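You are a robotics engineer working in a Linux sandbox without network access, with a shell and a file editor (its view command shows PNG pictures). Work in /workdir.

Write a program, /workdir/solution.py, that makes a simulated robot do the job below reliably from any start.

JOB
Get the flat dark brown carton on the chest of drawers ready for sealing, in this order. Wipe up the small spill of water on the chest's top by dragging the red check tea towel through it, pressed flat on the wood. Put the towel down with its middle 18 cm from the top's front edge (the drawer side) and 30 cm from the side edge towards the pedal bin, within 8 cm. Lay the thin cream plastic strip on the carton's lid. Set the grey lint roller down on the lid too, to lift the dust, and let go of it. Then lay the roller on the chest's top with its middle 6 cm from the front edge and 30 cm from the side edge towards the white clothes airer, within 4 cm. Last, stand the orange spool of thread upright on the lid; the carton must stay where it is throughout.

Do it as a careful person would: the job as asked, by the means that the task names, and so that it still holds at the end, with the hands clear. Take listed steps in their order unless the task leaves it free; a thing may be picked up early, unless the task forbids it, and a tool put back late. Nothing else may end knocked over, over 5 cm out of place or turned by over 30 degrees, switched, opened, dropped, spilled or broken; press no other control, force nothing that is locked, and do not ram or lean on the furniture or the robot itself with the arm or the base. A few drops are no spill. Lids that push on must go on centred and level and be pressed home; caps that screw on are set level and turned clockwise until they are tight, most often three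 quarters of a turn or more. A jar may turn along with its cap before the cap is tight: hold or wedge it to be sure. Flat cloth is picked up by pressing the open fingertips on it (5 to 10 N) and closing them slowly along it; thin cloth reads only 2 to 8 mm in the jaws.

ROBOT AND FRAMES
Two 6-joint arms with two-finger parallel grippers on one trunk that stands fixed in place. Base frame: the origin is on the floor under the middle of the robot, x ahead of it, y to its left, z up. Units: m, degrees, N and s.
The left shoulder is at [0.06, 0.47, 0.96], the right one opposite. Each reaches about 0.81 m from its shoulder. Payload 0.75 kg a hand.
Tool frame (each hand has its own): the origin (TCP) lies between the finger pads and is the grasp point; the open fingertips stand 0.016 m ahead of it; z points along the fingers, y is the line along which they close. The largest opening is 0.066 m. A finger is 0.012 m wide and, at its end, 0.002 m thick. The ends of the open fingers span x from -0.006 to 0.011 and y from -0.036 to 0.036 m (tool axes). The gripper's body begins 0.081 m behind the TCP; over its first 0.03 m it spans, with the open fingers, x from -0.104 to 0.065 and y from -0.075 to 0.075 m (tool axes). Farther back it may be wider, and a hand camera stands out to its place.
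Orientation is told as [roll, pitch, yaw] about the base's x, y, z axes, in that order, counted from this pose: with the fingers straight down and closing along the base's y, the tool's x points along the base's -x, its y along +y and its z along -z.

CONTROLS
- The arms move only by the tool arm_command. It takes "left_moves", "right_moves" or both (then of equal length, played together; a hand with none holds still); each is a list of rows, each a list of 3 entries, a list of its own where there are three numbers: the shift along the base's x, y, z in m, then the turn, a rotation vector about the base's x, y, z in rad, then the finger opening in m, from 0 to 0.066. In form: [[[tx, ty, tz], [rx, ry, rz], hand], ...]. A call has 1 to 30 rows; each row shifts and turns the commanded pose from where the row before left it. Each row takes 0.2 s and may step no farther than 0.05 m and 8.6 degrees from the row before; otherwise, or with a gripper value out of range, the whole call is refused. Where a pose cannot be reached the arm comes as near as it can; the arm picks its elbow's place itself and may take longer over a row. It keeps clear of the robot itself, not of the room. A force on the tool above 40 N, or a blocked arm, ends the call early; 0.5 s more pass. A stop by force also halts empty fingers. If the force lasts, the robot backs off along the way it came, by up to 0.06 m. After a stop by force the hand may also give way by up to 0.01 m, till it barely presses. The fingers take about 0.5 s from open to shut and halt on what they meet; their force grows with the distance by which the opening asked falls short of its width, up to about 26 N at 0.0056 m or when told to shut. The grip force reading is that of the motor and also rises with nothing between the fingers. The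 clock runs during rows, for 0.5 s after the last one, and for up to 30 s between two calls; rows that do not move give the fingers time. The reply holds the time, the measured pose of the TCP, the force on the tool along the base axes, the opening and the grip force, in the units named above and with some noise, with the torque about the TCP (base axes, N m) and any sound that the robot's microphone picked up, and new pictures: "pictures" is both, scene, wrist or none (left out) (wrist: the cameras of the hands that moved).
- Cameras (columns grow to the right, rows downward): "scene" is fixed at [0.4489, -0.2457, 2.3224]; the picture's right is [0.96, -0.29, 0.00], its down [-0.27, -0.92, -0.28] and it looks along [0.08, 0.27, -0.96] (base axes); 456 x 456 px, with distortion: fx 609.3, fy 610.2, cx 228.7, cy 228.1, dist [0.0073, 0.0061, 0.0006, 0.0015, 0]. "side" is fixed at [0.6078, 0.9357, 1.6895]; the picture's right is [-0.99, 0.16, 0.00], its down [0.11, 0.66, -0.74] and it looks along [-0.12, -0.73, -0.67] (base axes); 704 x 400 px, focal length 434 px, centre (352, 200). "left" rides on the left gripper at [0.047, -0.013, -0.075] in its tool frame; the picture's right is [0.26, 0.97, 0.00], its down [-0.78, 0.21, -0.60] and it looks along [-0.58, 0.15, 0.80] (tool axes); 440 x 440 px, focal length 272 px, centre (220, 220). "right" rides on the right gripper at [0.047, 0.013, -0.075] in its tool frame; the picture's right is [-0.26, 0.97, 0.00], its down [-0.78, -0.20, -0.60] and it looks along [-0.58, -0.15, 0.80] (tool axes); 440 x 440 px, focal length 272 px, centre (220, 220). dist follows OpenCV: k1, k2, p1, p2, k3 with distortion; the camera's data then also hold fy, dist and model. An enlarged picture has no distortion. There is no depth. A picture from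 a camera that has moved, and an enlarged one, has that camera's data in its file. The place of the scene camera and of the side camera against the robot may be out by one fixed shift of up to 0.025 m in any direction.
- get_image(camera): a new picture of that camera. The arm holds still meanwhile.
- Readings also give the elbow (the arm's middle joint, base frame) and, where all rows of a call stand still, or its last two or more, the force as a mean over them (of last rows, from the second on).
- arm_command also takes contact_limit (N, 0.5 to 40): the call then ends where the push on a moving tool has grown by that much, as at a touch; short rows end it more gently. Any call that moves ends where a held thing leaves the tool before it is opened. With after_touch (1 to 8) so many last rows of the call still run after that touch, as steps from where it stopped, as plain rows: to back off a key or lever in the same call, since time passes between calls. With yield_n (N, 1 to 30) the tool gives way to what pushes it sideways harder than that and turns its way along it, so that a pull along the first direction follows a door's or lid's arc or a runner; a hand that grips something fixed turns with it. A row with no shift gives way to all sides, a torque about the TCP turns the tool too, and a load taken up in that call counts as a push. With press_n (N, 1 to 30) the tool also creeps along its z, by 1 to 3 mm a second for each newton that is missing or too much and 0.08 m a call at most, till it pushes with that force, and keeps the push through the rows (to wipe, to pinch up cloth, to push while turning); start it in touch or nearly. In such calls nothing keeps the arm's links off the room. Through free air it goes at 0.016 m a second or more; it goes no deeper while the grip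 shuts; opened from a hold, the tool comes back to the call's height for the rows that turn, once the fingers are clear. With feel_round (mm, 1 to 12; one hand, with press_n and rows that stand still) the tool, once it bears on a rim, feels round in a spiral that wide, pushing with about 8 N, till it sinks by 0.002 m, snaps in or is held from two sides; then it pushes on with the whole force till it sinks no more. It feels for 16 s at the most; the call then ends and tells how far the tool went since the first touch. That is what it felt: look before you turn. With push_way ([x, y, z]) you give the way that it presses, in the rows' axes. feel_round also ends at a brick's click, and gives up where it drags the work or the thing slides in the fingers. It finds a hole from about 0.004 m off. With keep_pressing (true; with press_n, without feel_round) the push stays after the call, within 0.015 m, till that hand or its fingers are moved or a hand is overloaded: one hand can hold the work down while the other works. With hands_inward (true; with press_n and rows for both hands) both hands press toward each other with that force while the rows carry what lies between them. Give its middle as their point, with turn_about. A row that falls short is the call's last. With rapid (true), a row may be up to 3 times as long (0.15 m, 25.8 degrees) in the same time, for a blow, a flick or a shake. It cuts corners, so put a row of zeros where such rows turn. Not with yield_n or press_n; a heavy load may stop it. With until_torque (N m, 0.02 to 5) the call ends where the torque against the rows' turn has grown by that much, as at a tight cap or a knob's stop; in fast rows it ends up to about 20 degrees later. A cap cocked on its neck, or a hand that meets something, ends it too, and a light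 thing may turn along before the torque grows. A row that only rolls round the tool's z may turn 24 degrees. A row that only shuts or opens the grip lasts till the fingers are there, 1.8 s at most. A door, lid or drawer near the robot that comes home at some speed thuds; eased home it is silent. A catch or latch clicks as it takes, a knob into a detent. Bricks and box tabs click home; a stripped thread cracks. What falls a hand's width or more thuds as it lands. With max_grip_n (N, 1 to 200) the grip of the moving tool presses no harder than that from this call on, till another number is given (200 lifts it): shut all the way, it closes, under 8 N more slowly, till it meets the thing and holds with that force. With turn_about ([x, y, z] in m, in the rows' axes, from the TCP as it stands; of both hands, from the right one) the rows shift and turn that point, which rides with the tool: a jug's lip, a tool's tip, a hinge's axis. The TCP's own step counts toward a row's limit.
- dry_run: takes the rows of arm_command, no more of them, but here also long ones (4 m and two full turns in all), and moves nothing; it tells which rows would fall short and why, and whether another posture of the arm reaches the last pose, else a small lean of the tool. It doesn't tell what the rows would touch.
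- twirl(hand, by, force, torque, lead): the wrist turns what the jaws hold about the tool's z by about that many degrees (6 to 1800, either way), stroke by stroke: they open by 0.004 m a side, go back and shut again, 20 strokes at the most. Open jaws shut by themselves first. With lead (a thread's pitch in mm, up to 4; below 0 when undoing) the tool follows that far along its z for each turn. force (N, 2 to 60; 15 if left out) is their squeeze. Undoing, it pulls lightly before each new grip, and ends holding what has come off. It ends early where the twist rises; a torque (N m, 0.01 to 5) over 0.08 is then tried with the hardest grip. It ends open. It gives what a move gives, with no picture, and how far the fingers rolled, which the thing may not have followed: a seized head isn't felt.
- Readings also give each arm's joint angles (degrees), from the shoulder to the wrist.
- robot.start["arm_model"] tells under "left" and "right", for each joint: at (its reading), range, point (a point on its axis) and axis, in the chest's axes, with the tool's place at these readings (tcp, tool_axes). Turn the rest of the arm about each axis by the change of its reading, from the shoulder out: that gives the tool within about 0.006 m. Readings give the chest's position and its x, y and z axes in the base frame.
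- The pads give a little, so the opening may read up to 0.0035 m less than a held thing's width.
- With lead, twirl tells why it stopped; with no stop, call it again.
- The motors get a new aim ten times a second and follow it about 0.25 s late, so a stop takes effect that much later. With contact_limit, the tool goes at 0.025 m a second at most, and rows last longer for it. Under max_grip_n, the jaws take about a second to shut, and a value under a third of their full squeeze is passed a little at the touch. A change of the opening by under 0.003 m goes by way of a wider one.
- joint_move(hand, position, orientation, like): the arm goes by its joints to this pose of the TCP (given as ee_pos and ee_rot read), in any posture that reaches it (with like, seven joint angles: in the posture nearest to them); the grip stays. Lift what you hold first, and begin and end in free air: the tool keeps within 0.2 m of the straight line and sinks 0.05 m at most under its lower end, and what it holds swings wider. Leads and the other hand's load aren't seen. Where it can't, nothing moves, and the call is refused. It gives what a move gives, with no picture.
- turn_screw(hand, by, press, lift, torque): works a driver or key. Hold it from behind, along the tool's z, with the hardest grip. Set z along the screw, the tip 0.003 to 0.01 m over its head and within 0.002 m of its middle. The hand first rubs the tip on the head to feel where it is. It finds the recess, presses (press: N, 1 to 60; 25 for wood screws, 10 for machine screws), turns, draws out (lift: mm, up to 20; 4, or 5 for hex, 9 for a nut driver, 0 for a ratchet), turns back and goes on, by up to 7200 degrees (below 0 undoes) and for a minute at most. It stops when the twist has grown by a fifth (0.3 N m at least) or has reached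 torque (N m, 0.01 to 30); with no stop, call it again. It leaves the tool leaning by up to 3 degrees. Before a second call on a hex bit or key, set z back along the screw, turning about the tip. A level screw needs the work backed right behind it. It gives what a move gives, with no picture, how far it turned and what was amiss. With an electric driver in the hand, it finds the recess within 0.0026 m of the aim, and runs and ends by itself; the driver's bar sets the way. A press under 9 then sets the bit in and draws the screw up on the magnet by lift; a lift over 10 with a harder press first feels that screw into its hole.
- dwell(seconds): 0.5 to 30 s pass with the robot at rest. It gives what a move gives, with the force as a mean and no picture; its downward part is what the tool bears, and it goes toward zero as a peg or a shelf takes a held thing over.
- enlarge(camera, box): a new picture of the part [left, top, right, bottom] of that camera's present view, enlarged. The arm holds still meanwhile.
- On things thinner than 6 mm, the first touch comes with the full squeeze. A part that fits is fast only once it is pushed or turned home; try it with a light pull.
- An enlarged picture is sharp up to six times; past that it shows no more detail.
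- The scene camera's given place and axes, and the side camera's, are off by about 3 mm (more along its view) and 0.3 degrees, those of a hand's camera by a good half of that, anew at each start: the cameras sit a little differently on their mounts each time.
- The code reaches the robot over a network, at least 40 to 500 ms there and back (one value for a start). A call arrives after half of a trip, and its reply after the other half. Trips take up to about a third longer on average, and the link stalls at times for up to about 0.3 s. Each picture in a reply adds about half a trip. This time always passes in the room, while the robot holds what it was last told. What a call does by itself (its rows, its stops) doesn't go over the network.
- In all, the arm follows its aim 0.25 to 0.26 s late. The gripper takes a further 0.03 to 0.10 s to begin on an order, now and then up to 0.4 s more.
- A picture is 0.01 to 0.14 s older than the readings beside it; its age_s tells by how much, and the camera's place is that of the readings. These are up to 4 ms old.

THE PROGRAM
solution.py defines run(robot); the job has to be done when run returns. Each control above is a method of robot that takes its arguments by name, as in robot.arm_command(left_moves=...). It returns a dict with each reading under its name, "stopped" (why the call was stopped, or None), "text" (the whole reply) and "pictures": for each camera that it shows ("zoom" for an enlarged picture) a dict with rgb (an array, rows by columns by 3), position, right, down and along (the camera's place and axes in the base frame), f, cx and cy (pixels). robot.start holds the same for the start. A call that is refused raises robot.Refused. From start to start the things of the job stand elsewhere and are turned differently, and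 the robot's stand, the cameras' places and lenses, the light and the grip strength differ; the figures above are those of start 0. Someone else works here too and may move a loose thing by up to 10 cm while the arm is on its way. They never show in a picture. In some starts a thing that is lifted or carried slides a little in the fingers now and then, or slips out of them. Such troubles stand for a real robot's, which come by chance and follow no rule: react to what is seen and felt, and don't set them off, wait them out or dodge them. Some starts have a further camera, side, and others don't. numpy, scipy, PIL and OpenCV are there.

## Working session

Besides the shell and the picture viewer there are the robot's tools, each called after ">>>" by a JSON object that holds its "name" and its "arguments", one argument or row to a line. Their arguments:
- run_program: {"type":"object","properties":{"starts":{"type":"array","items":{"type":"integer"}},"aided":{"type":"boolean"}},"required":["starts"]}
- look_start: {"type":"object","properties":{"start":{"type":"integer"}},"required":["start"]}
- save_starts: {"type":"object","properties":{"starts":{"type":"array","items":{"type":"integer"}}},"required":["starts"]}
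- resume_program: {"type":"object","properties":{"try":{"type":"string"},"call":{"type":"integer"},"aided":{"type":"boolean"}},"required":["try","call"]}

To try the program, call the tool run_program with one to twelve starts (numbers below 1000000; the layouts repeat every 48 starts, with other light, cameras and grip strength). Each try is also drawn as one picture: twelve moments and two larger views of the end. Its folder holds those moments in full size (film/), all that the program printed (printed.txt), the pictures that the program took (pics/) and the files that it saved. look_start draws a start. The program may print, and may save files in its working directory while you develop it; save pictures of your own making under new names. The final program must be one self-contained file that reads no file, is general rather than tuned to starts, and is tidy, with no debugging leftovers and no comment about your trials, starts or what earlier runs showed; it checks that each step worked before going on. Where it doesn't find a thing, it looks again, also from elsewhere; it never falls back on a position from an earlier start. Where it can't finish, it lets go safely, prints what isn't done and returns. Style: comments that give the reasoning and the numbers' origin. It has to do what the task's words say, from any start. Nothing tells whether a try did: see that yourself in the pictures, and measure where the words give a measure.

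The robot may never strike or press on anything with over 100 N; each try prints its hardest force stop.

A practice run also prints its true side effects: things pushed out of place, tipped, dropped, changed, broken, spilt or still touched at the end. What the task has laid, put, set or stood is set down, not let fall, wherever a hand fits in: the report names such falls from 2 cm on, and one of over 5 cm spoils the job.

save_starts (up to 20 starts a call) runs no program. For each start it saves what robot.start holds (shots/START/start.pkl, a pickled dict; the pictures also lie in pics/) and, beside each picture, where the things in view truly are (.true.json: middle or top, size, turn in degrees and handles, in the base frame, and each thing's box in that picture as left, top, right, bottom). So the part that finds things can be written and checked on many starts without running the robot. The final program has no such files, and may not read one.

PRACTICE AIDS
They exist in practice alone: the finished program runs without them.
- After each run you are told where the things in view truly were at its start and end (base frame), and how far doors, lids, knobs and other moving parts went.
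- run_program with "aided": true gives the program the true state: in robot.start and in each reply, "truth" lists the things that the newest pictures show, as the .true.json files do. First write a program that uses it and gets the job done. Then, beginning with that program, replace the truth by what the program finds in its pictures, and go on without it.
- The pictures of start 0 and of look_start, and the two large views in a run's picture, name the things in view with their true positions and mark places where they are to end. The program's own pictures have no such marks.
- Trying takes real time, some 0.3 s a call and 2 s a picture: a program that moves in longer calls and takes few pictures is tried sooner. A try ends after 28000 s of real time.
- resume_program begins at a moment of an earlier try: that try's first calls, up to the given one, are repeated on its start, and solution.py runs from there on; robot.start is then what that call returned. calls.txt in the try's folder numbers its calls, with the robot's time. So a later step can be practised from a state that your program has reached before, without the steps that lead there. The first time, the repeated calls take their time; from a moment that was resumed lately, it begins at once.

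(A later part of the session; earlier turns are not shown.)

```bash
cd /workdir/dev; cat src/80_job*
```

```text
# ------------------------------------------------------------------ the job
TRIES = 7        # for each step, relays and second looks included
WET = 0.015      # water is duller than this even under glare; the wood's own grain is not


@dataclass
class Load:
    """A thing in a hand."""
    arm: Arm
    kind: Kind
    held: Pose        # of the thing in the tool's axes
    home: Pose        # where it was taken from
    plan: Plan

    @property
    def gripped(self):
        return abs(self.arm.gap - self.kind.width) < 0.008


@dataclass
class Step:
    name: str
    attempt: Callable     # tells whether it went all the way
    miss: Callable        # how far the result is from being right; 0 or less if it is
    lasts: bool           # whether the result must still hold at the end
    done: bool = False
    tries: int = 0


class Job:
    def __init__(self, robot):
        self.arms = {side: Arm(robot, side) for side in SHOULDER}
        self.eyes = Eyes(robot, self.arms)
        self.load = self.spill = self.doubted = self.relayed = None
        self.hooks = 0

    @property
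    def room(self):
        return self.eyes.room

    def ready(self, side):
        """The arm, with the other one out of its way."""
        for other in self.arms.values():
            if other.side != side:
                other.park()
        return self.arms[side]

    def look_at(self, place):
        """Takes the nearer hand to where its camera sees a place on the top."""
        point = self.room.at(place)
        arm = self.ready(min(self.room.sides, key=lambda side: np.linalg.norm(point - SHOULDER[side])))
        arm.travel(plan_look(arm.side, point))
        return arm

    def prepare(self):
        """Calibrates both arms while the towel is still flat. An arm that is too far off to manage that is not used."""
        eyes = self.eyes
        eyes.survey()
        middle = self.room.at(eyes.towel_middle())
        for side in sorted(SHOULDER, key=lambda side: np.linalg.norm(middle - SHOULDER[side])):
            for _ in range(3):
                if not eyes.calibrate(self.ready(side)):
                    eyes.survey()
                elif self.arms[side].white is not None:
                    break
        eyes.adopt_shift()
        self.room.sides = [side for side, arm in self.arms.items() if arm.white is not None]
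        if not self.room.sides:
            raise GiveUp("neither hand's camera can make out the towel")

    # ---- the towel
    def drag(self, side, stations):
        """Pinches the towel at the first station and drags it through the others, pressed on the wood."""
        dbg('drag', self, side, stations)  #DBG
        arm, start = self.ready(side), stations[0]
        pattern = Pattern(self.eyes.scene, self.room.sheet, self.room.towel)
        arm.travel(start.shifted(0.04 * away(start)), opening=0.06)
        if not pattern.unmoved(self.eyes.overview()):
            raise Hitch("the towel has been moved")
        down = dict(push_way=[0, 0, -1])
        for force in (7, 9):
            arm.settle(start.shifted(0.02 * UP), 0.006, tries=2, speed=0.08, opening=0.06)
            arm.follow(start.shifted(0.001 * UP), speed=0.04)
            arm.follow(pause=5, press_n=force, **down)
            arm.follow(pause=12, opening=0.0, press_n=force, **down)
            # A fold reads 0.002 m, empty jaws 0.0003. Unpinched, the cloth still follows the pressing tips.
            dbg('pinch', arm)  #DBG
            if arm.gap > 0.001 or force == 9:
                break
            arm.settle(start.shifted(0.025 * UP), 0.012, tries=2, speed=0.08)
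        for station in stations[1:]:
            for _ in range(2):
                if not arm.follow(station.shifted((arm.pose.p[2] - station.p[2]) * UP), speed=0.05, press_n=5, **down):
                    break
            dbg('station', self, arm)  #DBG
        arm.follow(arm.pose.shifted(0.012 * UP))
        arm.follow(pause=4, opening=0.045)
        arm.settle(arm.pose.shifted(0.03 * UP), 0.015, tries=2, speed=0.08)

    def drag_by_best(self, spots, cost, course):
        """Drags the towel by the cheapest of the spots from which a hand can follow course(spot)."""
        plans = []
        for _ in range(8):
            spot = spots[np.argmin(cost)]
            places, turns = course(spot)
            strain, side, stations = plan_drag(self.room, [self.room.at(place) for place in places], turns)
            plans.append((strain + cost.min(), side, stations))
            cost = cost + IMPOSSIBLE * (np.linalg.norm(spots - spot, axis=1) < 0.02)
        strain, side, stations = min(plans, key=lambda plan: plan[0])
        if strain > IMPOSSIBLE:
            raise GiveUp("no hand can drag the towel there")
        self.drag(side, stations)

    def inside_hems(self, by):
        sheet = self.room.sheet
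        return sheet.flat[ndimage.distance_transform_edt(self.room.towel) * sheet.cell > by]

    def find_spill(self):
        """The cells of the spill and how dull it is; the hand cameras look if the scene camera shows none."""
        eyes = self.eyes
        wet = eyes.wet(eyes.scene)
        for left in (0, 0.2, -0.2):
            if wet.max() <= WET:
                arm = self.look_at((0.1, left))
                view = arm.look()
                wet = eyes.wet(view, finger_mask(view, arm))
        if wet.max() <= WET:
            raise GiveUp("the spill is not to be seen")
        labels = ndimage.label(wet > wet.max() / 2)[0]
        return labels == labels.flat[np.argmax(wet)], wet.max()

    def wipe(self):
        room = self.room
        self.spill = self.spill or self.find_spill()
        spill, middle = room.sheet.flat[self.spill[0]].mean(0), self.eyes.towel_middle()
        dbg('spill', spill, self.spill[1], self.spill[0].sum())  #DBG

        def course(corner):
            # The strokes cover the spill's length; then the corner goes back, to bare the spill and the roller's goal.
            places = np.array([corner] + [spill + (0, left) for left in (0.005, 0.025, -0.025, 0.01)] + [spill + (0.085, 0)])
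            # A sheet dragged at r from its middle turns by r x d / (r^2 + g^2), g being 0.155 m for this towel.
            r, d = corner - middle, places - corner
            return places, np.degrees((r[0] * d[:, 1] - r[1] * d[:, 0]) / (r @ r + 0.155 ** 2))

        # Led by a corner, the towel swings round and spares the things along the front edge. The
        # corner is the one near the spill and far from the roller, pressed 0.04 m inside its hems.
        spots = self.inside_hems(0.04)
        cost = 150 * np.linalg.norm(spots - spill, axis=1) - 200 * np.linalg.norm(spots - middle, axis=1)
        if ROLLER in room.things:
            cost -= 30 * np.linalg.norm(spots - room.chest.local(room.things[ROLLER].p)[:2], axis=1)
        self.drag_by_best(spots, cost - cost.min(), course)
        return True

    def still_wet(self):
        """The share of the spill that is left, beyond a few drops."""
        patch, dull = self.spill
        left = self.eyes.wet(self.eyes.scene)[patch]
        dbg('left', left.max(), np.mean(left > dull / 2), np.mean(self.room.towel[patch]))  #DBG
        return np.mean(left > max(dull / 2, WET)) - 0.05

    def towel_miss(self):
        """The middle of the towel's outline is found to about 0.01 m."""
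        return np.linalg.norm(self.eyes.towel_middle() - TOWEL_GOAL) - (TOWEL_WITHIN - 0.012)

    def put_towel(self):
        """Pulls the towel nearer to its place, if the wiping did not leave it there."""
        if self.towel_miss() > 0:
            middle = self.eyes.towel_middle()
            # It is aimed 0.025 m behind the goal, to keep it off the things along the front edge.
            way = TOWEL_GOAL + (0.025, 0) - middle
            # Pulled on the line through its middle it does not turn. The cloth ahead of the pinch
            # rucks up rather than pushes, so well inside the hem it leaves the roller alone.
            spots = self.inside_hems(0.05)
            cost = 100 * np.linalg.norm(spots - middle - 0.04 * unit(way), axis=1)
            self.drag_by_best(spots, cost, lambda spot: ([spot, spot + way], [0, 0]))
        return True

    # ---- the other things
    def locate(self, kind):
        """The thing's pose. If the scene camera missed it, it looks again, and then the hands go and look."""
        things = self.room.things
        if kind not in things:
            self.eyes.survey()
        for place in ((0.06, -0.3), (0.06, -0.1), (0.25, -0.26), (0.06, 0.2), (0.2, -0.05)):
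            if kind in things or self.eyes.find_by_hand(self.look_at(place), kind):
                return things[kind]
        # Right against the carton or another thing, only half of its outline shows.
        self.eyes.survey()
        self.eyes.find(kind, share=0.5)
        if kind not in things:
            raise GiveUp(f"the {kind.name} is not to be seen")
        return things[kind]

    def approach(self, arm, kind, grip, gap):
        """Takes the hand down to a pose in the thing's axes, looking again at each stage. Returns the thing's pose."""
        thing = self.room.things[kind]
        # If the hand's camera doubted this very pose and the scene camera has found it again, it is
        # the hand that is off: it then searches more widely, and goes on even if it sees nothing.
        sure = self.doubted is not None and np.linalg.norm(self.doubted.p - thing.p) < 0.006
        for distance, reach in ((HOVER, 0.03 if sure else 0.009), (0.045, 0.003), (0.018, 0.003)):
            hand = thing @ grip
            stage = hand.shifted(distance * away(hand))
            if distance == HOVER:
                arm.travel(stage, opening=OPEN)
            else:
                arm.sink(stage, 0.004)
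            seen = self.eyes.close_look(arm, kind, thing, reach)
            dbg('hover', self, arm, kind, thing, seen, distance)  #DBG
            if seen is not None:
                thing = seen
            elif not sure:
                self.doubted = self.room.things[kind]
                raise Hitch(f"the {kind.name} is not where it was")
            if distance == HOVER:
                hand = thing @ grip
                arm.follow(hand.shifted(0.075 * away(hand)), opening=gap, pause=2)
        arm.sink(thing @ grip, 0.003)
        dbg('at', self, arm, kind, thing @ grip)  #DBG
        return thing

    def pick(self, arm, kind, plan):
        """Takes the thing and lifts it."""
        thing = self.approach(arm, kind, plan.grip, plan.gap)
        arm.follow(pause=5, opening=max(kind.width - 0.008, 0))
        arm.follow(pause=1, opening=0.0)
        self.load = Load(arm, kind, arm.pose.inverse() @ thing, thing, plan)
        dbg('closed', self, arm, kind)  #DBG
        self.check_grip()
        hand = thing @ plan.grip
        arm.follow(hand.shifted(0.035 * UP), speed=0.06)
        self.check_grip()
        arm.settle(lifted(arm.side, hand, thing, kind, plan.height), 0.012, tries=3, speed=0.12)

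    def check_grip(self):
        if not self.load.gripped:
            dbg('lost', self.load.arm)  #DBG
            raise Hitch(f"the {self.load.kind.name} is not in the hand")

    def set_down(self, target):
        """Carries the load over the target and lowers it there in stages, so that the joints' friction is mended on the way."""
        load = self.load
        arm, hand = load.arm, target @ load.held.inverse()
        self.check_grip()
        arm.reach(lifted(arm.side, hand, target, load.kind, load.plan.height))
        dbg('over', self, arm, load)  #DBG
        for height, within, tries in ((0.025, 0.004, 2), (0.009, 0.003, 2), (0, 0.003, 1)):
            self.check_grip()
            arm.settle(hand.shifted(height * UP), within, tries, speed=0.07)
        dbg('down', self, arm, load.kind, hand)  #DBG
        self.check_grip()
        self.room.things[load.kind] = target
        self.release()

    def release(self):
        """Opens slowly and draws the hand away. The jaws widen only once it begins to rise, lest a fingertip drag the carton."""
        arm, gap = self.load.arm, self.load.plan.gap
        arm.opening = max(arm.gap - 0.006, 0)
        arm.follow(pause=4, opening=min(arm.gap + 0.008, OPEN))
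        self.load = None
        start = arm.pose
        arm.follow(start.shifted(0.012 * UP), speed=0.03)
        arm.follow(start.shifted(0.014 * UP), speed=0.03, pause=2, opening=max(gap, arm.opening))
        arm.follow(start.shifted(0.014 * UP + 0.06 * away(start)), speed=0.08)

    def let_go(self):
        """After a trouble: a thing that is still held goes back to where it came from, and the jaws open."""
        if self.load is not None and self.load.gripped:
            self.set_down(self.load.home)
        elif self.load is not None:
            self.release()

    def free_strip(self):
        """Hooks the strip out with the shut fingertips, when it lies too near something for an open finger to fit."""
        room, strip = self.room, self.room.things[STRIP]
        shifts = np.outer(steps(0.04, 0.005), strip.R[:, 1])
        spots = Pose(strip.p + shifts, np.tile(strip.R, (len(shifts), 1, 1)))
        # A finger needs 0.04 m beside the carton; the strip keeps 0.02 m from the top's edge.
        space = np.minimum(room.distance(spots.world(skin(STRIP)), STRIP, False), 0.04)
        space -= room.margin(STRIP, spots, False) < 0.02
        shift = shifts[np.argmax(space - np.linalg.norm(shifts, axis=1) / 10)]
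        way = np.sign(shift @ strip.R[:, 1]) * strip.R[:, 1]
        cost, side, start = plan_hook(room, way)
        if cost > IMPOSSIBLE or not shift.any():
            raise GiveUp("no hand can take the strip from where it is to its place")
        # Tips that land on the strip only slide off it, so they use up their clearance, and more at each attempt.
        self.hooks += 1
        start = start.shifted(-0.004 * self.hooks * way)
        dbg('drag', self, side, [start])  #DBG
        arm = self.ready(side)
        arm.travel(start.shifted(0.05 * away(start)), opening=0.0)
        arm.sink(start.shifted(0.025 * away(start)), 0.003)
        arm.follow(start.shifted(0.006 * UP), speed=0.03)
        arm.follow(pause=5, press_n=3, push_way=[0, 0, -1])
        arm.follow(arm.pose.shifted(shift), speed=0.02, press_n=1, push_way=[0, 0, -1])
        arm.settle(arm.pose.shifted(0.03 * UP), 0.015, tries=2, speed=0.06)

    def move(self, kind, spots):
        """Takes the thing to one of spots(room), or else to a place on the top from which a new grasp can.

        Tells whether it went the whole way.
        """
        self.locate(kind)
        # After one relay any single move will do, so that the thing is not passed round for ever.
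        route = plan_route(self.room, kind, spots(self.room), IMPOSSIBLE if self.relayed is kind else 22)
        if not route and kind is STRIP:
            self.free_strip()
            return False
        if not route:
            raise GiveUp(f"no hand can take the {kind.name} from where it is to its place")
        plan, direct = route[0], len(route) == 1
        dbg('plan', self, kind, plan, direct)  #DBG
        self.pick(self.ready(plan.side), kind, plan)
        self.set_down(plan.target)
        self.relayed = None if direct else kind
        return direct

    def lid_miss(self, kind):
        """How far the thing is from resting as it should, 0.005 m inside the lid's edges."""
        pose = self.locate(kind)
        upright = pose.R[2, 0] > 0.7
        return 0.005 - self.room.margin(kind, pose, True) if self.room.on_lid(pose) and upright == (kind is SPOOL) else 1

    def roller_miss(self):
        """The roller's middle is found to a few millimetres; 0.01 m of the tolerance is left for that."""
        pose = self.locate(ROLLER)
        return np.linalg.norm((pose.p - self.room.at(ROLLER_GOAL))[:2]) - (ROLLER_WITHIN - 0.01) + self.room.on_lid(pose)

    def steps(self):
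        return [Step("wipe up the spill", self.wipe, self.still_wet, False),
                Step("put the towel in its place", self.put_towel, self.towel_miss, True),
                Step("lay the strip on the lid", lambda: self.move(STRIP, strip_spots), lambda: self.lid_miss(STRIP), True),
                Step("set the roller on the lid", lambda: self.move(ROLLER, roller_spots), lambda: self.lid_miss(ROLLER), False),
                Step("lay the roller in its place", lambda: self.move(ROLLER, Room.goal_spots), self.roller_miss, True),
                Step("stand the spool on the lid", lambda: self.move(SPOOL, spool_spots), lambda: self.lid_miss(SPOOL), True)]

    def work(self, step):
        """Makes one attempt at a step, takes the hands away and looks whether it worked."""
        step.tries += 1
        if step.tries > TRIES:
            raise GiveUp(f"{TRIES} attempts to {step.name} did not work")
        try:
            went = step.attempt()
        except Hitch as hitch:
            print(f"Looking again: {hitch}.")
            dbg('HITCH', hitch)  #DBG
            self.let_go()
            went = False
        if not (went and all(arm.parked for arm in self.arms.values())):
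            self.eyes.survey()
        step.done = went and step.miss() <= 0
        dbg('done' if step.done else 'again', step.name)  #DBG


def run(robot):
    job = Job(robot)
    todo = job.steps()
    todo = dbg('steps', todo) or todo  #DBG
    try:
        job.prepare()
        carton = job.room.carton
        while not all(step.done for step in todo):
            job.work(next(step for step in todo if not step.done))
            # Before the last step and after it, what was done earlier is checked again.
            for step in todo[:-1] if all(step.done for step in todo[:-1]) else ():
                step.done = not step.lasts or step.miss() < 0.01
        for arm in job.arms.values():
            arm.park()
    except (GiveUp, robot.Refused) as trouble:
        print(f"Stopped: {trouble}. Not done: {'; '.join(step.name for step in todo if not step.done)}.")
        with suppress(GiveUp, robot.Refused):
            job.let_go()
            for arm in job.arms.values():
                arm.park()
    else:
        moved = np.linalg.norm(job.room.carton.p - carton.p)
        print("All done." if moved < 0.015 else f"All steps are done, but the carton has moved by {moved:.3f} m.")
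```

```bash
cd /workdir/dev; cat v_hover.py; cat t_reach.py; cat lg.sh; for s in 62 65 83; do echo == $s; grep -v '^ *[0-9.]* *move' /workdir/runs/028_start$s/log.txt | cut -c1-220 | head -90; done
```

```text
from common import *; import sys,build; S=build.module()
K={k.name:k for k in(S.STRIP,S.ROLLER,S.SPOOL)}; N={'strip':'plastic strip','roller':'lint roller','spool':'thread spool'}
def hovers(runs,kind=None):
    for run in runs:
        log=pickle.load(open(f'/workdir/runs/{run}/log.pkl','rb')); last=None
        for name,n,T,r in log:
            if name!='hover' or kind and r['kind']!=kind: continue
            key=(r['kind'],tuple(np.round(r['old'][0]/0.02)),r.get('dist'))
            if key==last: continue
            last=key
            class R: start=r['reply']
            arm=S.Arm(R,r['side']); arm.errors=r['errors']; arm.view=lambda arm=arm,r=r:S.View(r['reply']['pictures'][arm.side],arm.pose@arm.reading.inverse())
            yield run,n,T,r,arm,K[r['kind']],S.Pose(*r['old'])
def draw(im,v,k,p,c):
    for part in k.parts: cv2.polylines(im,[np.round(v.pixels(S.outline(p.world(part.corners),v.camera.p,80)[0])).astype(np.int32)],True,c,1)
if __name__=='__main__':
    ims=[];L=[]
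    for run,n,T,r,arm,k,old in hovers(sys.argv[2:],sys.argv[1] if sys.argv[1]!='all' else None):
        v=arm.view(); im=r['reply']['pictures'][arm.side]['rgb'].copy()
        new,sc=S.refine(v,k,old,0.009,3,S.finger_mask(v,arm),S.edge_score,True)
        draw(im,v,k,old,(255,0,0)); draw(im,v,k,new,(0,255,0)); ims.append(im[:300]); L.append(f'{run[4:]} {n} {sc:.2f}')
    sheet(ims,4,'../v/t.png',L)
from v_hover import *
import glob
runs=[f.split('/')[-2] for p in sys.argv[1:] for f in sorted(glob.glob(f'/workdir/runs/{p}*/log.pkl'))]; n0=0
for run,n,T,r,arm,k,old in hovers(runs):
    if r['dist']<0.08: continue
    v=arm.view(); h=S.finger_mask(v,arm); n0+=1
    o=[S.refine(v,k,old,x,3,h,S.edge_score,True) for x in(0.009,0.012,0.03)]
    d=[np.round(old.local(p.p)*1000).astype(int).tolist() for p,s in o]
    if max(np.linalg.norm(o[0][0].p-p.p) for p,s in o[1:])>0.005: print(run,n,k.name,[(x,round(float(s),2)) for x,(p,s) in zip(d,o)],'true moved',round(1000*np.linalg.norm(np.array(T[N[k.name]]['centre'])+r['shift']-old.p)),flush=True)
print(n0)
#!/bin/bash
# brief log of a run
grep -v -e "   mv " -e "  sight" -e " done " /workdir/runs/$1/log.txt | sed -e 's/survey towel.*| strip/sv strip/' -e 's/ real[0-9]*$//' | awk '$3=="find"{next} {print}' | cut -c1-${2:-170}
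== 62
  1   2.9     mv l 11  e[1 -3 0] 1.7d F [3, -14, 10] g 0.066 r0.486    
  2   5.8     mv r 11  e[1 3 1] 1.6d F [3, 14, 10] g 0.0662 r0.486    
  4   5.8   find roller 0.00/0.91 err[-2 7 -1] -1deg tilt0
  5   5.8   find spool 0.00/0.86 err[-3 -0 0] tilt0
  6   5.8   find strip 0.00/0.98 err[-2 0 0] -1deg tilt0
  6   5.8 survey towel [280 107] true [282 102 1]y t carton err[-1 -0 0] 0deg tilt0 [250 -260 37]y180.0 t0 | strip [9 -195 6]y91.0 t0 | roller [72 224 26]y86.0 t0 | spool [30 -359 21]y-124.0 t0 real30
  8  15.9     mv l 11 [29 197 223] e[-4 5 6] 1.5d F [3, 0, 8] g 0.066 r0.479    
 10  15.9   sight left [ 2.4  1.1 -0.9] [5 21 -1] 0.95
 11  20.2     mv l 3 [73 154 172] e[-1 2 -5] 0.5d F [-15, 6, -12] g 0.066 r0.512    
 13  20.2   sight left [ 2.2  0.8 -1. ] [5 23 0] 0.97
 14  24.1     mv l 3 [94 188 177] e[0 -4 -0] 0.6d F [-17, 5, -12] g 0.066 r0.522    
 16  24.1   sight left [ 2.2  1.  -1. ] [5 22 0] 0.97
 16  24.1   cal [0.2, -0.1, -0.0, 1.3, 1.8, 1.5, 8.5, 14.9, 1.8] shift [7 18 0]
 17  29.7     mv l 13 [-302 19 197] e[5 -4 -3] 1.1d F [3, -15, 8] g 0.066 r0.489    
 19  32.4     mv r 8 [-32 -254 219] e[-5 -6 2] 0.6d F [-8, -10, -8] g 0.0662 r0.503    
 21  32.4   sight right [-0.8 -2.   1.8] [8 18 -1] 0.67
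 22  36.5     mv r 3 [-24 -304 212] e[2 4 -5] 0.5d F [-6, -6, -9] g 0.0662 r0.511    
 24  36.5   sight right [-1.  -2.   1.5] [7 19 -2] 0.74
 25  40.3     mv r 4 [-63 -250 219] e[3 -3 2] 1.1d F [6, 6, 6] g 0.0662 r0.509    
 27  40.3   sight right [-0.4 -1.9  1.9] [12 16 -2] 0.61
 27  40.3   cal [0.6, 0.0, 0.1, -1.0, -0.6, -1.7, 8.3, 14.0, 1.2] shift [7 18 0]
 28  44.6     mv r 7 [-310 -353 199] e[-4 5 -1] 0.3d F [3, 13, 8] g 0.0662 r0.483    
 30  44.6   find roller 0.00/0.91 err[-2 8 -1] -0deg tilt0
 31  44.6   find spool 0.00/0.86 err[-3 -0 0] tilt0
 32  44.6   find strip 0.00/0.98 err[-2 1 0] -0deg tilt0
 32  44.6 survey towel [280 105] true [282 102 1]y t carton err[-1 0 0] -0deg tilt0 [250 -260 37]y180.0 t0 | strip [9 -195 6]y91.0 t0 | roller [72 224 26]y86.0 t0 | spool [30 -359 21]y-124.0 t0 real150
 32  44.6 spill [0.05808475 0.01052542] 0.11411765 236
 32  44.6 drag left [170 -42]y-30t35r0.54 [58 15]y-54t20r0.47 [58 35]y-56t20r0.47 [58 -15]y-50t20r0.49 [58 20]y-54t20r0.47 [142 11]y-40t25r0.52
 33  54.8     mv l 11 [70 23 177] e[-3 8 -0] 1.1d F [-12, 10, -7] g 0.06 r0.510    
 34  56.8     mv l 7 [148 -29 47] e[-3 2 -2] 0.6d F [-17, 12, -3] g 0.06 r0.523    
 36  58.1     mv l 2 [170 -43 37] e[0 -1 0] 0.6d F [-20, 13, -5] g 0.06 r0.541    
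 37  59.3     mv l 3 [173 -45 24] e[2 -3 6] 0.8d F [4, -2, 6] g 0.06 r0.538    
 38  61.0     mv l 5 [175 -46 22]  F [13, -9, 14] g 0.06 r0.537 7   
 39  72.0     mv l 12 [176 -46 22]  F [6, -5, 16] g 0.0024 r0.534 7   
 39  72.0   pinch 0.0024
 40  75.5     mv l 14 [62 12 23] e[4 -3 1] 0.5d F [15, -12, 13] g 0.0022 r0.480 5   
 41  76.7     mv l 3 [54 31 23] e[-5 -4 -0] 0.6d F [12, -13, 12] g 0.0022 r0.467 5   
 42  78.3     mv l 5 [61 3 22] e[2 17 -0] 0.8d F [-11, 15, 12] g 0.0022 r0.484 5   
 43  79.4     mv l 2 [57 5 23] e[-1 -15 0] 1.0d F [15, -13, 18] g 0.0022 r0.478 5   
 44  81.9     mv l 9 [131 10 22] e[-11 -1 -0] 1.7d F [-18, 7, 12] g 0.0022 r0.516 5   
 45  82.8     mv l 1 [134 12 22] e[3 2 -12] 0.9d F [-17, 6, 1] g 0.0022 r0.521    
 46  84.4     mv l 4 [138 18 22]  F [-9, 4, 5] g 0.0446 r0.521    
 47  85.4     mv l 2 [138 19 40] e[0 0 -12] 1.2d F [-18, 10, -5] g 0.0453 r0.532    
 48  87.4     mv l 6 [99 55 174] e[5 -4 -13] 1.6d F [-4, 1, -11] g 0.0453 r0.563    
 49  90.5     mv l 12 [-301 34 217] e[-3 -2 17] 1.9d F [1, -12, 10] g 0.0646 r0.492    
 51  90.5   find roller 0.00/0.90 err[-2 7 -1] -1deg tilt0
 52  90.5   find spool 0.00/0.85 err[-3 -0 0] tilt0
 53  90.5   find strip 0.00/0.98 err[-2 0 0] -1deg tilt0
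 53  90.5 survey towel [243 127] true [239 118 1]y t carton err[-1 -0 0] -0deg tilt0 [250 -260 37]y180.0 t0 | strip [9 -195 6]y91.0 t0 | roller [72 224 26]y86.0 t0 | spool [30 -359 21]y-124.0 t0 real304
 53  90.5 left 2.452378e-06 0.0 0.0
 53  90.5 done wipe up the spill
 53  90.5 drag left [207 105]y-20t30r0.52 [171 77]y-20t25r0.51
 54  98.8     mv l 14 [119 144 177] e[-2 7 -0] 0.5d F [-12, 4, -7] g 0.0603 r0.517    
 55 100.8     mv l 7 [185 114 49] e[-3 2 -3] 0.3d F [-17, 8, -3] g 0.0603 r0.508    
 57 102.1     mv l 2 [208 104 37] e[0 -1 -0] 0.3d F [-19, 9, -5] g 0.0603 r0.524    
 58 103.3     mv l 3 [210 103 23] e[3 -2 6] 1.0d F [4, -1, 7] g 0.0603 r0.519    
 59 105.0     mv l 5 [213 102 22]  F [12, -4, 14] g 0.0603 r0.518 7   
 60 109.6     mv l 12 [215 102 22]  F [5, -1, 13] g 0.0023 r0.517 7   
 60 109.6   pinch 0.0023
 61 111.5     mv l 6 [177 83 22] e[6 6 -0] 0.7d F [16, -2, 14] g 0.0023 r0.516 5   
 62 112.3     mv l 1 [170 82 22] e[-6 -1 -12] 1.5d F [-4, 4, 2] g 0.0023 r0.517    
 63 114.3     mv l 4 [168 81 22]  F [3, 0, 6] g 0.0444 r0.517    
 64 115.4     mv l 2 [165 79 42] e[-3 -2 -10] 1.4d F [-14, 8, -7] g 0.0445 r0.528    
 65 117.2     mv l 6 [118 93 174] e[9 -5 -13] 1.6d F [0, 1, -9] g 0.0445 r0.562    
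 66 120.5     mv l 13 [-302 33 220] e[-4 -4 20] 2.1d F [2, -14, 9] g 0.0647 r0.494    
 68 120.5   find roller 0.00/0.90 err[-2 8 -1] -1deg tilt0
 69 120.5   find spool 0.00/0.87 err[-3 -0 0] tilt0
 70 120.5   find strip 0.00/0.98 err[-2 1 0] -0deg tilt0
 70 120.5 survey towel [221 111] true [209 97 5]y t carton err[-1 0 0] -0deg tilt0 [250 -260 37]y180.0 t0 | strip [9 -195 6]y91.0 t0 | roller [72 224 26]y86.0 t0 | spool [30 -359 21]y-124.0 t0 real410
 70 120.5 done put the towel in its place
 70 120.5 plan strip right  c31 g54 x-73 t32 l12 r0.44/0.58 >[249 -245 81] y45
 71 156.6     mv r 8 [-29 -362 185] e[-1 -6 8] 0.7d F [0, 0, 6] g 0.0662 r0.468    
 72 158.3     mv r 5 [-10 -314 104] e[3 -2 0] 0.4d F [2, 0, 6] g 0.0662 r0.446    
 73 158.3   hover strip 90 1.00  moved [4 3 1] err[2 4 1] 0deg tilt0
 74 160.1     mv r 3 [-8 -303 89] e[-2 -1 -3] 0.2d F [-9, -7, -1] g 0.0543 r0.445   IN[-52 -1 127]t0y91 
 75 161.3     mv r 3 [-0 -288 66] e[0 -1 -1] 0.6d F [-10, -9, -1] g 0.0543 r0.447   IN[-51 1 99]t0y91 
 76 161.3   hover strip 45 0.99  moved [0 0 1] err[2 4 1] 0deg tilt0
 77 162.9     mv r 3 [5 -271 45] e[1 2 1] 0.2d F [-5, -5, 1] g 0.0543 r0.447   IN[-46 3 72]t0y91 
 78 162.9   hover strip 18 0.99  moved [0 0 0] err[2 4 1] 0deg tilt0
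 79 164.3     mv r 2 [9 -263 31] e[1 1 2] 0.7d F [1, 0, 6] g 0.0543 r0.446   IN[-46 4 56]t0y91 
 79 164.3   at off(tool) [-2 -2 -1] [9 -195 6]y91.0 t0
 80 166.7     mv r 5 [7 -262 29]  F [-5, -4, 1] g 0.0087 r0.446   IN[-47 1 53]t5y91 
 81 167.8     mv r 1 [7 -262 30]  F [-3, -2, 2] g 0.0 r0.446   IN[-45 -12 58]t0y96 
 81 167.8   closed 0.0 [24 -194 6]y96.0 t0
 81 167.8   LOST None
 81 167.8 HITCH the strip is not in the hand
 82 169.2     mv r 4 [7 -262 30]  F [-1, 0, 4] g 0.0085 r0.446   IN[-44 -13 58]t0y96 
 83 170.4     mv r 3 [6 -263 33] e[-1 -1 -10] 1.0d F [-7, -6, -4] g 0.0085 r0.449   IN[-45 -13 60]t0y96 
 84 171.9     mv r 4 [8 -261 40] e[1 1 -4] 0.7d F [-5, -3, -6] g 0.0544 r0.454   IN[-39 -10 66]t0y96 
 85 173.5     mv r 5 [-3 -289 88] e[1 4 -7] 0.8d F [3, 2, -8] g 0.0544 r0.455   IN[-38 -12 121]t0y96 
== 65
  1   3.2     mv l 11  e[0 -2 -0] 1.4d F [2, -13, 9] g 0.066 r0.484    
  2   6.3     mv r 11  e[1 2 0] 1.7d F [3, 13, 11] g 0.0662 r0.486    
  4   6.3   find roller 0.00/0.91 err[1 6 -1] 0deg tilt0
  5   6.3   find spool 0.00/0.98 err[1 -3 0] tilt0
  6   6.3   find strip 0.00/0.97 err[1 -1 0] 0deg tilt0
  6   6.3 survey towel [283 106] true [282 102 1]y t carton err[-7 -3 0] -0deg tilt0 [250 -260 37]y180.0 t0 | strip [39 -210 6]y-93.0 t0 | roller [50 232 26]y112.0 t0 | spool [39 -345 21]y-79.0 t0 real32
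  8  17.9     mv l 10 [36 189 220] e[-1 4 3] 0.9d F [5, -3, 8] g 0.066 r0.473    
 10  17.9   sight left [-1.2  2.8 -3.1] [-20 9 3] 0.91
 11  22.5     mv l 3 [95 166 175] e[-2 1 -2] 0.9d F [-15, 6, -10] g 0.066 r0.538    
 13  22.5   sight left [-1.8  3.1 -3.3] [-19 10 6] 0.95
 14  27.5     mv l 4 [104 181 166] e[7 -4 -11] 2.1d F [18, -6, 9] g 0.066 r0.525    
 16  27.5   sight left [-1.6  3.4 -2.7] [-20 10 3] 0.95
 16  27.5   cal [0.1, -0.3, -0.2, -3.6, 2.7, 2.7, -7.0, 17.3, 3.7] shift [-18 5 0]
 17  34.5     mv l 13 [-284 30 208] e[-2 -3 8] 1.6d F [3, -14, 8] g 0.066 r0.494    
 19  37.8     mv r 8 [-7 -260 216] e[-6 -5 -1] 0.7d F [-9, -9, -8] g 0.0662 r0.512    
 21  37.8   sight right [ 2.1  1.9 -1. ] [-6 8 2] 0.54
 22  42.5     mv r 2 [2 -294 218] e[2 1 1] 1.0d F [-10, -10, -11] g 0.0662 r0.519    
 24  42.5   sight right [ 1.8  0.8 -1.7] [-13 10 -0] 0.66
 25  47.0     mv r 3 [-38 -238 221] e[3 -3 4] 1.0d F [-4, -5, -1] g 0.0662 r0.520    
 27  47.0   sight right [ 2.3  2.5 -0.3] [-2 4 2] 0.54
 27  47.0   cal [-0.7, -0.4, 0.1, 1.8, 0.2, 1.2, -9.0, 10.0, 2.6] shift [-18 5 0]
 28  52.6     mv r 7 [-278 -337 196] e[2 9 -4] 0.5d F [2, 12, 6] g 0.0662 r0.483    
 30  52.6   find roller 0.00/0.90 err[1 6 -1] 0deg tilt0
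 31  52.6   find spool 0.00/0.98 err[1 -3 0] tilt0
 32  52.6   find strip 0.00/0.98 err[1 -1 0] -0deg tilt0
 32  52.6 survey towel [283 107] true [282 102 1]y t carton err[-6 -2 0] 0deg tilt0 [250 -260 37]y180.0 t0 | strip [39 -210 6]y-93.0 t0 | roller [50 232 26]y112.0 t0 | spool [39 -345 21]y-79.0 t0 real157
 32  52.6 spill [0.06146502 0.01033745] 0.11173877 243
 32  52.6 drag left [172 -38]y-30t35r0.53 [62 15]y-53t20r0.48 [62 35]y-55t20r0.47 [62 -15]y-50t20r0.49 [62 20]y-53t20r0.47 [144 12]y-40t30r0.50
 33  63.3     mv l 10 [69 24 179] e[-6 6 2] 1.1d F [-11, 10, -8] g 0.0597 r0.507    
 34  65.8     mv l 8 [151 -27 47] e[-1 -0 -3] 0.3d F [-15, 10, -3] g 0.0597 r0.521    
 36  67.7     mv l 2 [173 -38 37] e[1 -0 1] 0.2d F [-18, 13, -5] g 0.0597 r0.540    
 37  69.2     mv l 3 [177 -40 28] e[5 -2 10] 1.2d F [10, -9, 13] g 0.0597 r0.537    
 38  71.1     mv l 5 [177 -40 28]  F [8, -7, 12] g 0.0597 r0.537 7   
 39  81.1     mv l 12 [177 -43 28]  F [9, -8, 13] g 0.0028 r0.534 7   
 39  81.1   pinch 0.0028
 40  84.7     mv l 13 [65 16 27] e[4 1 -1] 0.7d F [8, -7, 10] g 0.0027 r0.480 5   
 41  86.2     mv l 3 [59 30 27] e[-3 -5 -0] 0.6d F [11, -13, 11] g 0.0027 r0.470 5   
 42  88.1     mv l 5 [65 0 27] e[3 15 0] 0.6d F [-10, 14, 9] g 0.0027 r0.488 5   
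 43  89.6     mv l 3 [59 7 27] e[-2 -13 0] 0.7d F [13, -13, 16] g 0.0027 r0.479 5   
 44  92.3     mv l 9 [136 13 27] e[-8 1 0] 1.1d F [-13, 7, 10] g 0.0027 r0.501 5   
 45  93.4     mv l 1 [138 15 28] e[2 2 -12] 0.9d F [-15, 8, 0] g 0.0027 r0.505    
 46 100.0     mv l 4 [141 19 28]  F [-2, 1, 5] g 0.0452 r0.506    
 47 101.3     mv l 2 [140 19 45] e[-1 -0 -13] 1.1d F [-11, 8, -5] g 0.0452 r0.516    
 48 103.4     mv l 6 [92 64 175] e[7 -3 -12] 1.7d F [1, 0, -8] g 0.0452 r0.536    
 49 106.7     mv l 12 [-293 40 217] e[-2 -3 17] 2.0d F [2, -13, 8] g 0.0661 r0.491    
 51 106.7   find roller 0.00/0.89 err[2 6 -1] 0deg tilt0
 52 106.7   find spool 0.00/0.97 err[1 -3 0] tilt0
 53 106.7   find strip 0.00/0.98 err[1 0 0] -0deg tilt0
 53 106.7 survey towel [246 124] true [236 114 1]y t carton err[-7 -2 0] 0deg tilt0 [250 -260 37]y180.0 t0 | strip [39 -210 6]y-93.0 t0 | roller [50 232 26]y112.0 t0 | spool [39 -345 21]y-79.0 t0 real318
 53 106.7 left 2.0011907e-05 0.0 0.0
 53 106.7 done wipe up the spill
 53 106.7 drag left [211 105]y-30t25r0.54 [170 81]y-30t25r0.51
 54 117.2     mv l 14 [143 149 179] e[-3 7 2] 0.2d F [-11, 3, -5] g 0.0598 r0.547    
 55 119.4     mv l 6 [196 115 58] e[0 2 5] 0.6d F [3, -1, 6] g 0.0598 r0.533    
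 57 121.4     mv l 2 [208 105 31] e[-3 1 -6] 0.7d F [-18, 8, -3] g 0.0598 r0.539    
 58 122.5     mv l 1 [212 103 38] e[1 -1 1] 0.6d F [-21, 8, -5] g 0.0598 r0.543    
 59 124.1     mv l 3 [214 103 27] e[3 -2 9] 1.0d F [7, -4, 12] g 0.0598 r0.538    
 60 126.0     mv l 5 [215 102 27]  F [9, -4, 13] g 0.0598 r0.538 7   
 61 132.9     mv l 12 [215 99 28]  F [11, -6, 17] g 0.0021 r0.536 7   
 61 132.9   pinch 0.0021
 62 134.8     mv l 5 [176 89 27] e[6 8 -0] 0.8d F [15, -3, 10] g 0.0021 r0.515 5   
 63 135.8     mv l 1 [170 88 27] e[-6 -1 -12] 1.4d F [-3, 3, -1] g 0.0021 r0.515    
 64 137.8     mv l 4 [168 87 27]  F [-1, 2, 2] g 0.0443 r0.515    
 65 139.2     mv l 2 [167 86 50] e[-1 -1 -8] 1.0d F [-10, 5, -6] g 0.0444 r0.527    
 66 141.1     mv l 5 [126 107 179] e[6 -7 -8] 1.1d F [1, -1, -7] g 0.0444 r0.561    
 67 144.5     mv l 13 [-293 43 219] e[-1 -1 19] 2.0d F [2, -12, 8] g 0.0645 r0.491    
 69 144.5   find roller 0.00/0.89 err[1 7 -1] 0deg tilt0
 70 144.5   find spool 0.00/0.97 err[1 -3 0] tilt0
 71 144.5   find strip 0.00/0.97 err[1 -1 0] 0deg tilt0
 71 144.5 survey towel [217 119] true [208 101 4]y t carton err[-6 -2 0] 0deg tilt0 [250 -260 37]y180.0 t0 | strip [39 -210 6]y-93.0 t0 | roller [50 232 26]y112.0 t0 | spool [39 -345 21]y-79.0 t0 real433
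 71 144.5 done put the towel in its place
 71 144.5 plan strip left RELAY c29 g54 x67 t30 l0 r0.56/0.55 >[110 -120 6] y180
 72 185.5     mv l 23 [43 -45 175] e[-6 7 -2] 2.4d F [-19, 13, -10] g 0.0645 r0.580    
 73 187.2     mv l 4 [49 -96 102] e[3 3 5] 1.0d F [4, -2, 8] g 0.0645 r0.562   IN[51 6 140]t0y-93 
 74 187.2   hover strip 90 0.99  moved [-2 -2 0] err[-2 -3 0] -0deg tilt0
 75 189.9     mv l 3 [45 -109 81] e[0 -2 -3] 0.2d F [-11, 9, -2] g 0.0541 r0.560   IN[49 -1 115]t0y-93 
 76 191.3     mv l 3 [44 -123 61] e[0 -0 4] 0.2d F [3, -1, 6] g 0.0541 r0.560   IN[47 -1 92]t0y-93 
 77 191.3   hover strip 45 0.98  moved [1 1 0] err[-1 -2 0] -0deg tilt0
 78 193.5     mv l 3 [43 -136 33] e[-0 -0 -1] 0.2d F [3, -1, 6] g 0.0541 r0.558   IN[51 -1 60]t0y-93 
 79 193.5   hover strip 18 0.98  moved [1 2 0] err[-0 0 0] -0deg tilt0
 80 195.4     mv l 2 [44 -140 23] e[-0 2 5] 0.3d F [-2, 6, 10] g 0.0545 r0.557   IN[51 -0 50]t0y-93 
 81 196.5     mv l 1 [44 -141 23] e[0 1 5] 0.7d F [-3, 10, 13] g 0.0546 r0.557   IN[50 -0 50]t0y-93 
 82 197.7     mv l 1 [45 -141 23] e[1 1 5] 0.6d F [-11, 19, 11] g 0.0544 r0.557   IN[50 2 50]t0y-93 
 82 197.7   at off(tool) [1 -1 -5] [39 -210 6]y-93.0 t0
 83 200.0     mv l 5 [46 -143 23]  F [9, -2, 19] g 0.0134 r0.558   IN[48 2 49]t0y-93 
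 84 201.1     mv l 1 [46 -143 23]  F [7, -2, 20] g 0.0134 r0.558   IN[48 2 49]t0y-93 
 84 201.1   closed 0.0134 [40 -210 6]y-93.0 t0
 85 202.6     mv l 3 [41 -144 35] e[-3 -1 -19] 1.9d F [-18, 18, -6] g 0.0133 r0.569   IN[50 0 49]t2y-94 
 86 204.0     mv l 2 [33 -134 39] e[0 -3 -20] 2.2d F [20, -21, 4] g 0.0133 r0.559   IN[50 1 48]t2y-93 
 87 205.1     mv l 1 [33 -132 60] e[1 -0 1] 0.2d F [15, -16, 2] g 0.0133 r0.558   IN[50 1 48]t1y-93 
== 83
  1   3.0     mv l 11  e[1 -3 -2] 1.1d F [4, -13, 10] g 0.0658 r0.484    
  2   5.8     mv r 11  e[-1 -3 1] 0.4d F [-1, -10, -9] g 0.0659 r0.481    
  4   5.8   find roller 0.00/0.96 err[1 -0 -1] 1deg tilt0
  5   5.8   find spool 0.00/0.86 err[1 2 0] tilt0
  6   5.8   find strip 0.00/0.96 err[1 3 0] -1deg tilt0
  6   5.8 survey towel [281 107] true [282 102 1]y t carton err[4 4 0] 0deg tilt0 [249 -290 37]y-179.0 t0 | strip [23 -198 6]y96.0 t0 | roller [59 259 26]y-91.0 t0 | spool [17 -352 21]y36.0 t0 real37
  8  16.8     mv l 11 [37 176 213] e[5 3 -4] 0.7d F [14, -4, 10] g 0.0658 r0.467    
 10  16.8   sight left [ 1.  -0.6 -0.2] [-15 9 4] 0.90
 11  21.1     mv l 3 [84 137 183] e[-8 4 6] 1.2d F [-16, 5, -12] g 0.0658 r0.534    
 13  21.1   sight left [ 0.9 -0.6 -0.2] [-14 9 4] 0.93
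 14  25.4     mv l 4 [92 153 177] e[0 -1 -0] 0.5d F [-16, 6, -11] g 0.0658 r0.538    
 16  25.4   sight left [ 0.9 -0.6 -0.2] [-15 7 4] 0.94
 16  25.4   cal [-0.1, -0.3, -0.1, 1.0, 0.1, 0.4, -14.6, 5.3, 1.1] shift [-12 7 0]
 17  31.3     mv l 13 [-283 -24 199] e[5 -7 -1] 0.9d F [4, -15, 9] g 0.0658 r0.490    
 19  34.1     mv r 9 [-11 -284 210] e[-3 2 -7] 1.1d F [-11, -12, -8] g 0.0659 r0.523    
 21  34.1   sight right [ 3.8  3.  -1.5] [-10 10 0] 0.79
 22  37.6     mv r 3 [-21 -320 205] e[7 6 -12] 1.1d F [2, 0, -9] g 0.0659 r0.529    
 24  37.6   sight right [ 3.7  2.7 -1.6] [-13 14 -4] 0.82
 25  41.6     mv r 4 [-66 -269 221] e[2 -2 4] 1.0d F [8, 10, 5] g 0.0659 r0.528    
 27  41.6   sight right [ 3.3  3.4 -1. ] [-10 11 -1] 0.68
 27  41.6   cal [-1.0, 0.2, -0.0, 3.6, -0.9, 1.7, -13.1, 6.3, 0.3] shift [-12 7 0]
 28  46.0     mv r 7 [-291 -394 214] e[-3 2 14] 1.7d F [2, 13, 8] g 0.0659 r0.491    
 30  46.0   find roller 0.00/0.96 err[0 -1 -1] 1deg tilt0
 31  46.0   find spool 0.00/0.85 err[1 2 0] tilt0
 32  46.0   find strip 0.00/0.96 err[1 4 0] -0deg tilt0
 32  46.0 survey towel [281 107] true [282 102 1]y t carton err[3 4 0] 0deg tilt0 [249 -290 37]y-179.0 t0 | strip [23 -198 6]y96.0 t0 | roller [59 259 26]y-91.0 t0 | spool [17 -352 21]y36.0 t0 real156
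 32  46.0 spill [0.06002094 0.0105445 ] 0.043261122 191
 32  46.0 drag left [172 -33]y-30t30r0.53 [61 14]y-52t15r0.47 [61 34]y-54t15r0.46 [60 -15]y-49t20r0.47 [61 19]y-53t15r0.47 [144 11]y-39t25r0.50
 33  57.6     mv l 11 [85 21 176] e[-7 7 -1] 1.2d F [-16, 9, -10] g 0.0602 r0.520    
 34  59.7     mv l 7 [152 -20 51] e[-2 3 -0] 0.4d F [-17, 11, -4] g 0.0602 r0.518    
 36  61.0     mv l 2 [173 -33 37] e[2 -1 0] 0.6d F [-21, 13, -6] g 0.0602 r0.534    
 37  62.3     mv l 3 [174 -35 25] e[2 -2 7] 1.0d F [8, -5, 10] g 0.0602 r0.529    
 38  64.1     mv l 5 [175 -36 25]  F [10, -6, 13] g 0.0602 r0.529 7   
 39  75.2     mv l 12 [176 -38 25]  F [8, -6, 15] g 0.0022 r0.526 7   
 39  75.2   pinch 0.0022
 40  78.4     mv l 13 [65 13 24] e[4 -1 -1] 0.6d F [16, -11, 13] g 0.0021 r0.480 5   
 41  79.7     mv l 3 [56 31 24] e[-5 -3 -0] 0.7d F [14, -12, 15] g 0.0021 r0.466 5   
 42  81.4     mv l 5 [61 -1 24] e[1 13 0] 0.8d F [-6, 8, 10] g 0.0021 r0.467 5   
 43  82.6     mv l 3 [58 6 24] e[-3 -14 -0] 1.6d F [-8, 0, 9] g 0.0021 r0.472 5   
 44  85.3     mv l 10 [140 12 24] e[-4 1 0] 1.3d F [-19, 6, 12] g 0.0021 r0.505 5   
 45  86.2     mv l 1 [141 13 25] e[1 1 -12] 0.9d F [-18, 5, 1] g 0.0021 r0.508    
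 46  88.9     mv l 4 [140 13 25]  F [6, -3, 3] g 0.0452 r0.509    
 47  89.9     mv l 2 [143 20 43] e[3 7 -12] 2.0d F [-18, 9, -6] g 0.0451 r0.522    
 48  91.8     mv l 6 [109 54 171] e[9 -3 -16] 1.4d F [-1, 0, -10] g 0.0451 r0.556    
 49  95.1     mv l 13 [-305 -13 220] e[-4 -3 20] 1.9d F [3, -14, 10] g 0.0641 r0.495    
 51  95.1   find roller 0.00/0.97 err[0 -0 -1] -0deg tilt0
 52  95.1   find spool 0.00/0.88 err[1 2 0] tilt0
 53  95.1   find strip 0.00/0.96 err[1 3 0] -0deg tilt0
 53  95.1 survey towel [242 111] true [236 101 1]y t carton err[4 4 0] 0deg tilt0 [249 -290 37]y-179.0 t0 | strip [23 -198 6]y96.0 t0 | roller [59 259 26]y-91.0 t0 | spool [17 -352 21]y36.0 t0 real316
 53  95.1 left 0.0 0.0 0.0
 53  95.1 done wipe up the spill
 53  95.1 done put the towel in its place
 53  95.1 plan strip left RELAY c20 g54 x30 t35 l4 r0.51/0.51 >[90 -40 6] y-150
 54 134.8     mv l 25 [17 -47 175] e[-6 7 -2] 2.1d F [-16, 10, -10] g 0.0641 r0.533    
 55 136.5     mv l 5 [26 -114 101] e[4 -1 7] 1.0d F [3, -2, 8] g 0.0641 r0.518   IN[13 6 126]t0y96 
 56 136.5   hover strip 90 0.98  moved [-2 -2 0] err[-1 1 0] -0deg tilt0
 57 138.4     mv l 3 [18 -124 79] e[-2 -1 -2] 0.2d F [4, -2, 7] g 0.0543 r0.511   IN[18 -3 102]t0y96 
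 58 139.7     mv l 3 [20 -137 55] e[0 4 -2] 0.8d F [-11, 9, -1] g 0.0543 r0.511   IN[23 -1 75]t0y96 
 59 140.5     mv l 1 [19 -141 54] e[-0 -0 -3] 0.3d F [-15, 13, -3] g 0.0543 r0.511   IN[19 -2 72]t0y96 
 60 140.5   hover strip 45 0.99  moved [0 0 0] err[-1 1 0] -0deg tilt0
 61 142.2     mv l 3 [22 -157 38] e[2 -1 3] 0.5d F [-6, 6, 1] g 0.0543 r0.513   IN[15 1 50]t0y96 
 62 142.2   hover strip 18 0.99  moved [0 0 -1] err[-1 1 -1] -0deg tilt0
 63 143.7     mv l 2 [21 -168 23] e[1 -2 3] 0.9d F [3, -3, 6] g 0.0543 r0.513   IN[14 -0 31]t0y96 
 64 144.6     mv l 1 [20 -168 22] e[0 -1 2] 0.7d F [-12, 9, -1] g 0.0549 r0.513   IN[15 -1 31]t0y96 
 64 144.6   at off(tool) [2 0 -1] [23 -198 6]y96.0 t0
 65 146.5     mv l 5 [22 -166 21]  F [-3, 4, 4] g 0.0131 r0.514   IN[18 -0 30]t6y95 
 66 147.3     mv l 1 [22 -166 21]  F [-3, 4, 5] g 0.0131 r0.514   IN[18 -0 30]t6y95 
 66 147.3   closed 0.0131 [24 -198 7]y95.0 t6
 67 148.6     mv l 3 [17 -166 36] e[-3 0 -18] 2.1d F [-10, 9, -7] g 0.0131 r0.524   IN[18 -0 30]t7y95 
 68 149.7     mv l 2 [19 -169 48] e[-0 -2 -12] 1.5d F [-2, 0, -11] g 0.0131 r0.529   IN[19 -1 30]t7y96 
 69 150.6     mv l 1 [19 -167 63] e[-1 -1 3] 0.1d F [7, -6, -3] g 0.0131 r0.529   IN[18 -1 30]t6y95 
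 70 157.4     mv l 30 [44 -13 84] e[-18 40 22] 23.4d F [9, -11, 6] g 0.0131 r0.541   IN[14 2 27]t4y-128 
 71 158.7     mv l 3 [64 -52 78] e[1 1 16] 4.8d F [5, -6, 2] g 0.013 r0.538   IN[14 3 28]t3y-150 
 72 158.7   over IN[14 4 28]t3y-150 held [15 2 31]
 73 160.2     mv l 3 [62 -54 40] e[-0 -2 -7] 1.0d F [15, -19, 2] g 0.013 r0.515   IN[14 3 28]t5y-151 
 74 161.2     mv l 1 [62 -54 43] e[-0 -1 -4] 0.4d F [8, -9, -4] g 0.013 r0.515   IN[15 3 28]t5y-151 
 75 162.1     mv l 1 [62 -52 37] e[-0 1 6] 0.6d F [12, -16, 2] g 0.013 r0.511   IN[14 3 28]t6y-150 
 76 163.0     mv l 1 [62 -53 35] e[0 -0 4] 0.7d F [10, -14, 3] g 0.013 r0.509   IN[14 2 28]t6y-150 
 77 163.8     mv l 1 [61 -52 30] e[-1 1 8] 0.7d F [5, -8, 6] g 0.013 r0.506   IN[14 2 28]t6y-150 
 77 163.8   down off(tool) [4 -1 -7] [87 -41 15]y-150.0 t6
 78 166.3     mv l 4 [61 -52 29]  F [3, -2, 1] g 0.0208 r0.506   IN[12 2 30]t4y-150 
 79 167.4     mv l 2 [61 -50 32] e[-0 2 -10] 0.9d F [-9, 9, -7] g 0.0208 r0.508   IN[10 4 31]t4y-150 
 80 168.8     mv l 4 [61 -51 39] e[0 1 -4] 1.0d F [-4, 7, -8] g 0.0538 r0.512   IN[5 3 38]t4y-150 
 81 170.3     mv l 4 [33 -68 87] e[3 -2 -6] 0.6d F [0, 3, -9] g 0.0538 r0.527   IN[5 -1 95]t4y-150 
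 82 172.0     mv l 5 [-30 -96 205] e[2 1 18] 2.4d F [-11, 24, -15] g 0.0538 r0.579    
 83 174.8     mv l 11 [-303 -15 201] e[-2 -4 1] 2.1d F [3, -15, 11] g 0.0651 r0.489    
 85 174.8   find roller 0.00/0.95 err[0 -1 -1] 0deg tilt0
 86 174.8   find spool 0.00/0.86 err[1 2 0] tilt0
 87 174.8   find strip 0.00/0.93 err[-1 4 -6] 1deg tilt4
 87 174.8 survey towel [243 112] true [236 101 1]y t carton err[4 4 0] 0deg tilt0 [249 -290 37]y-179.0 t0 | strip [86 -42 12]y-150.0 t4 | roller [59 259 26]y-91.0 t0 | spool [17 -352 21]y36.0 t0 real552
```

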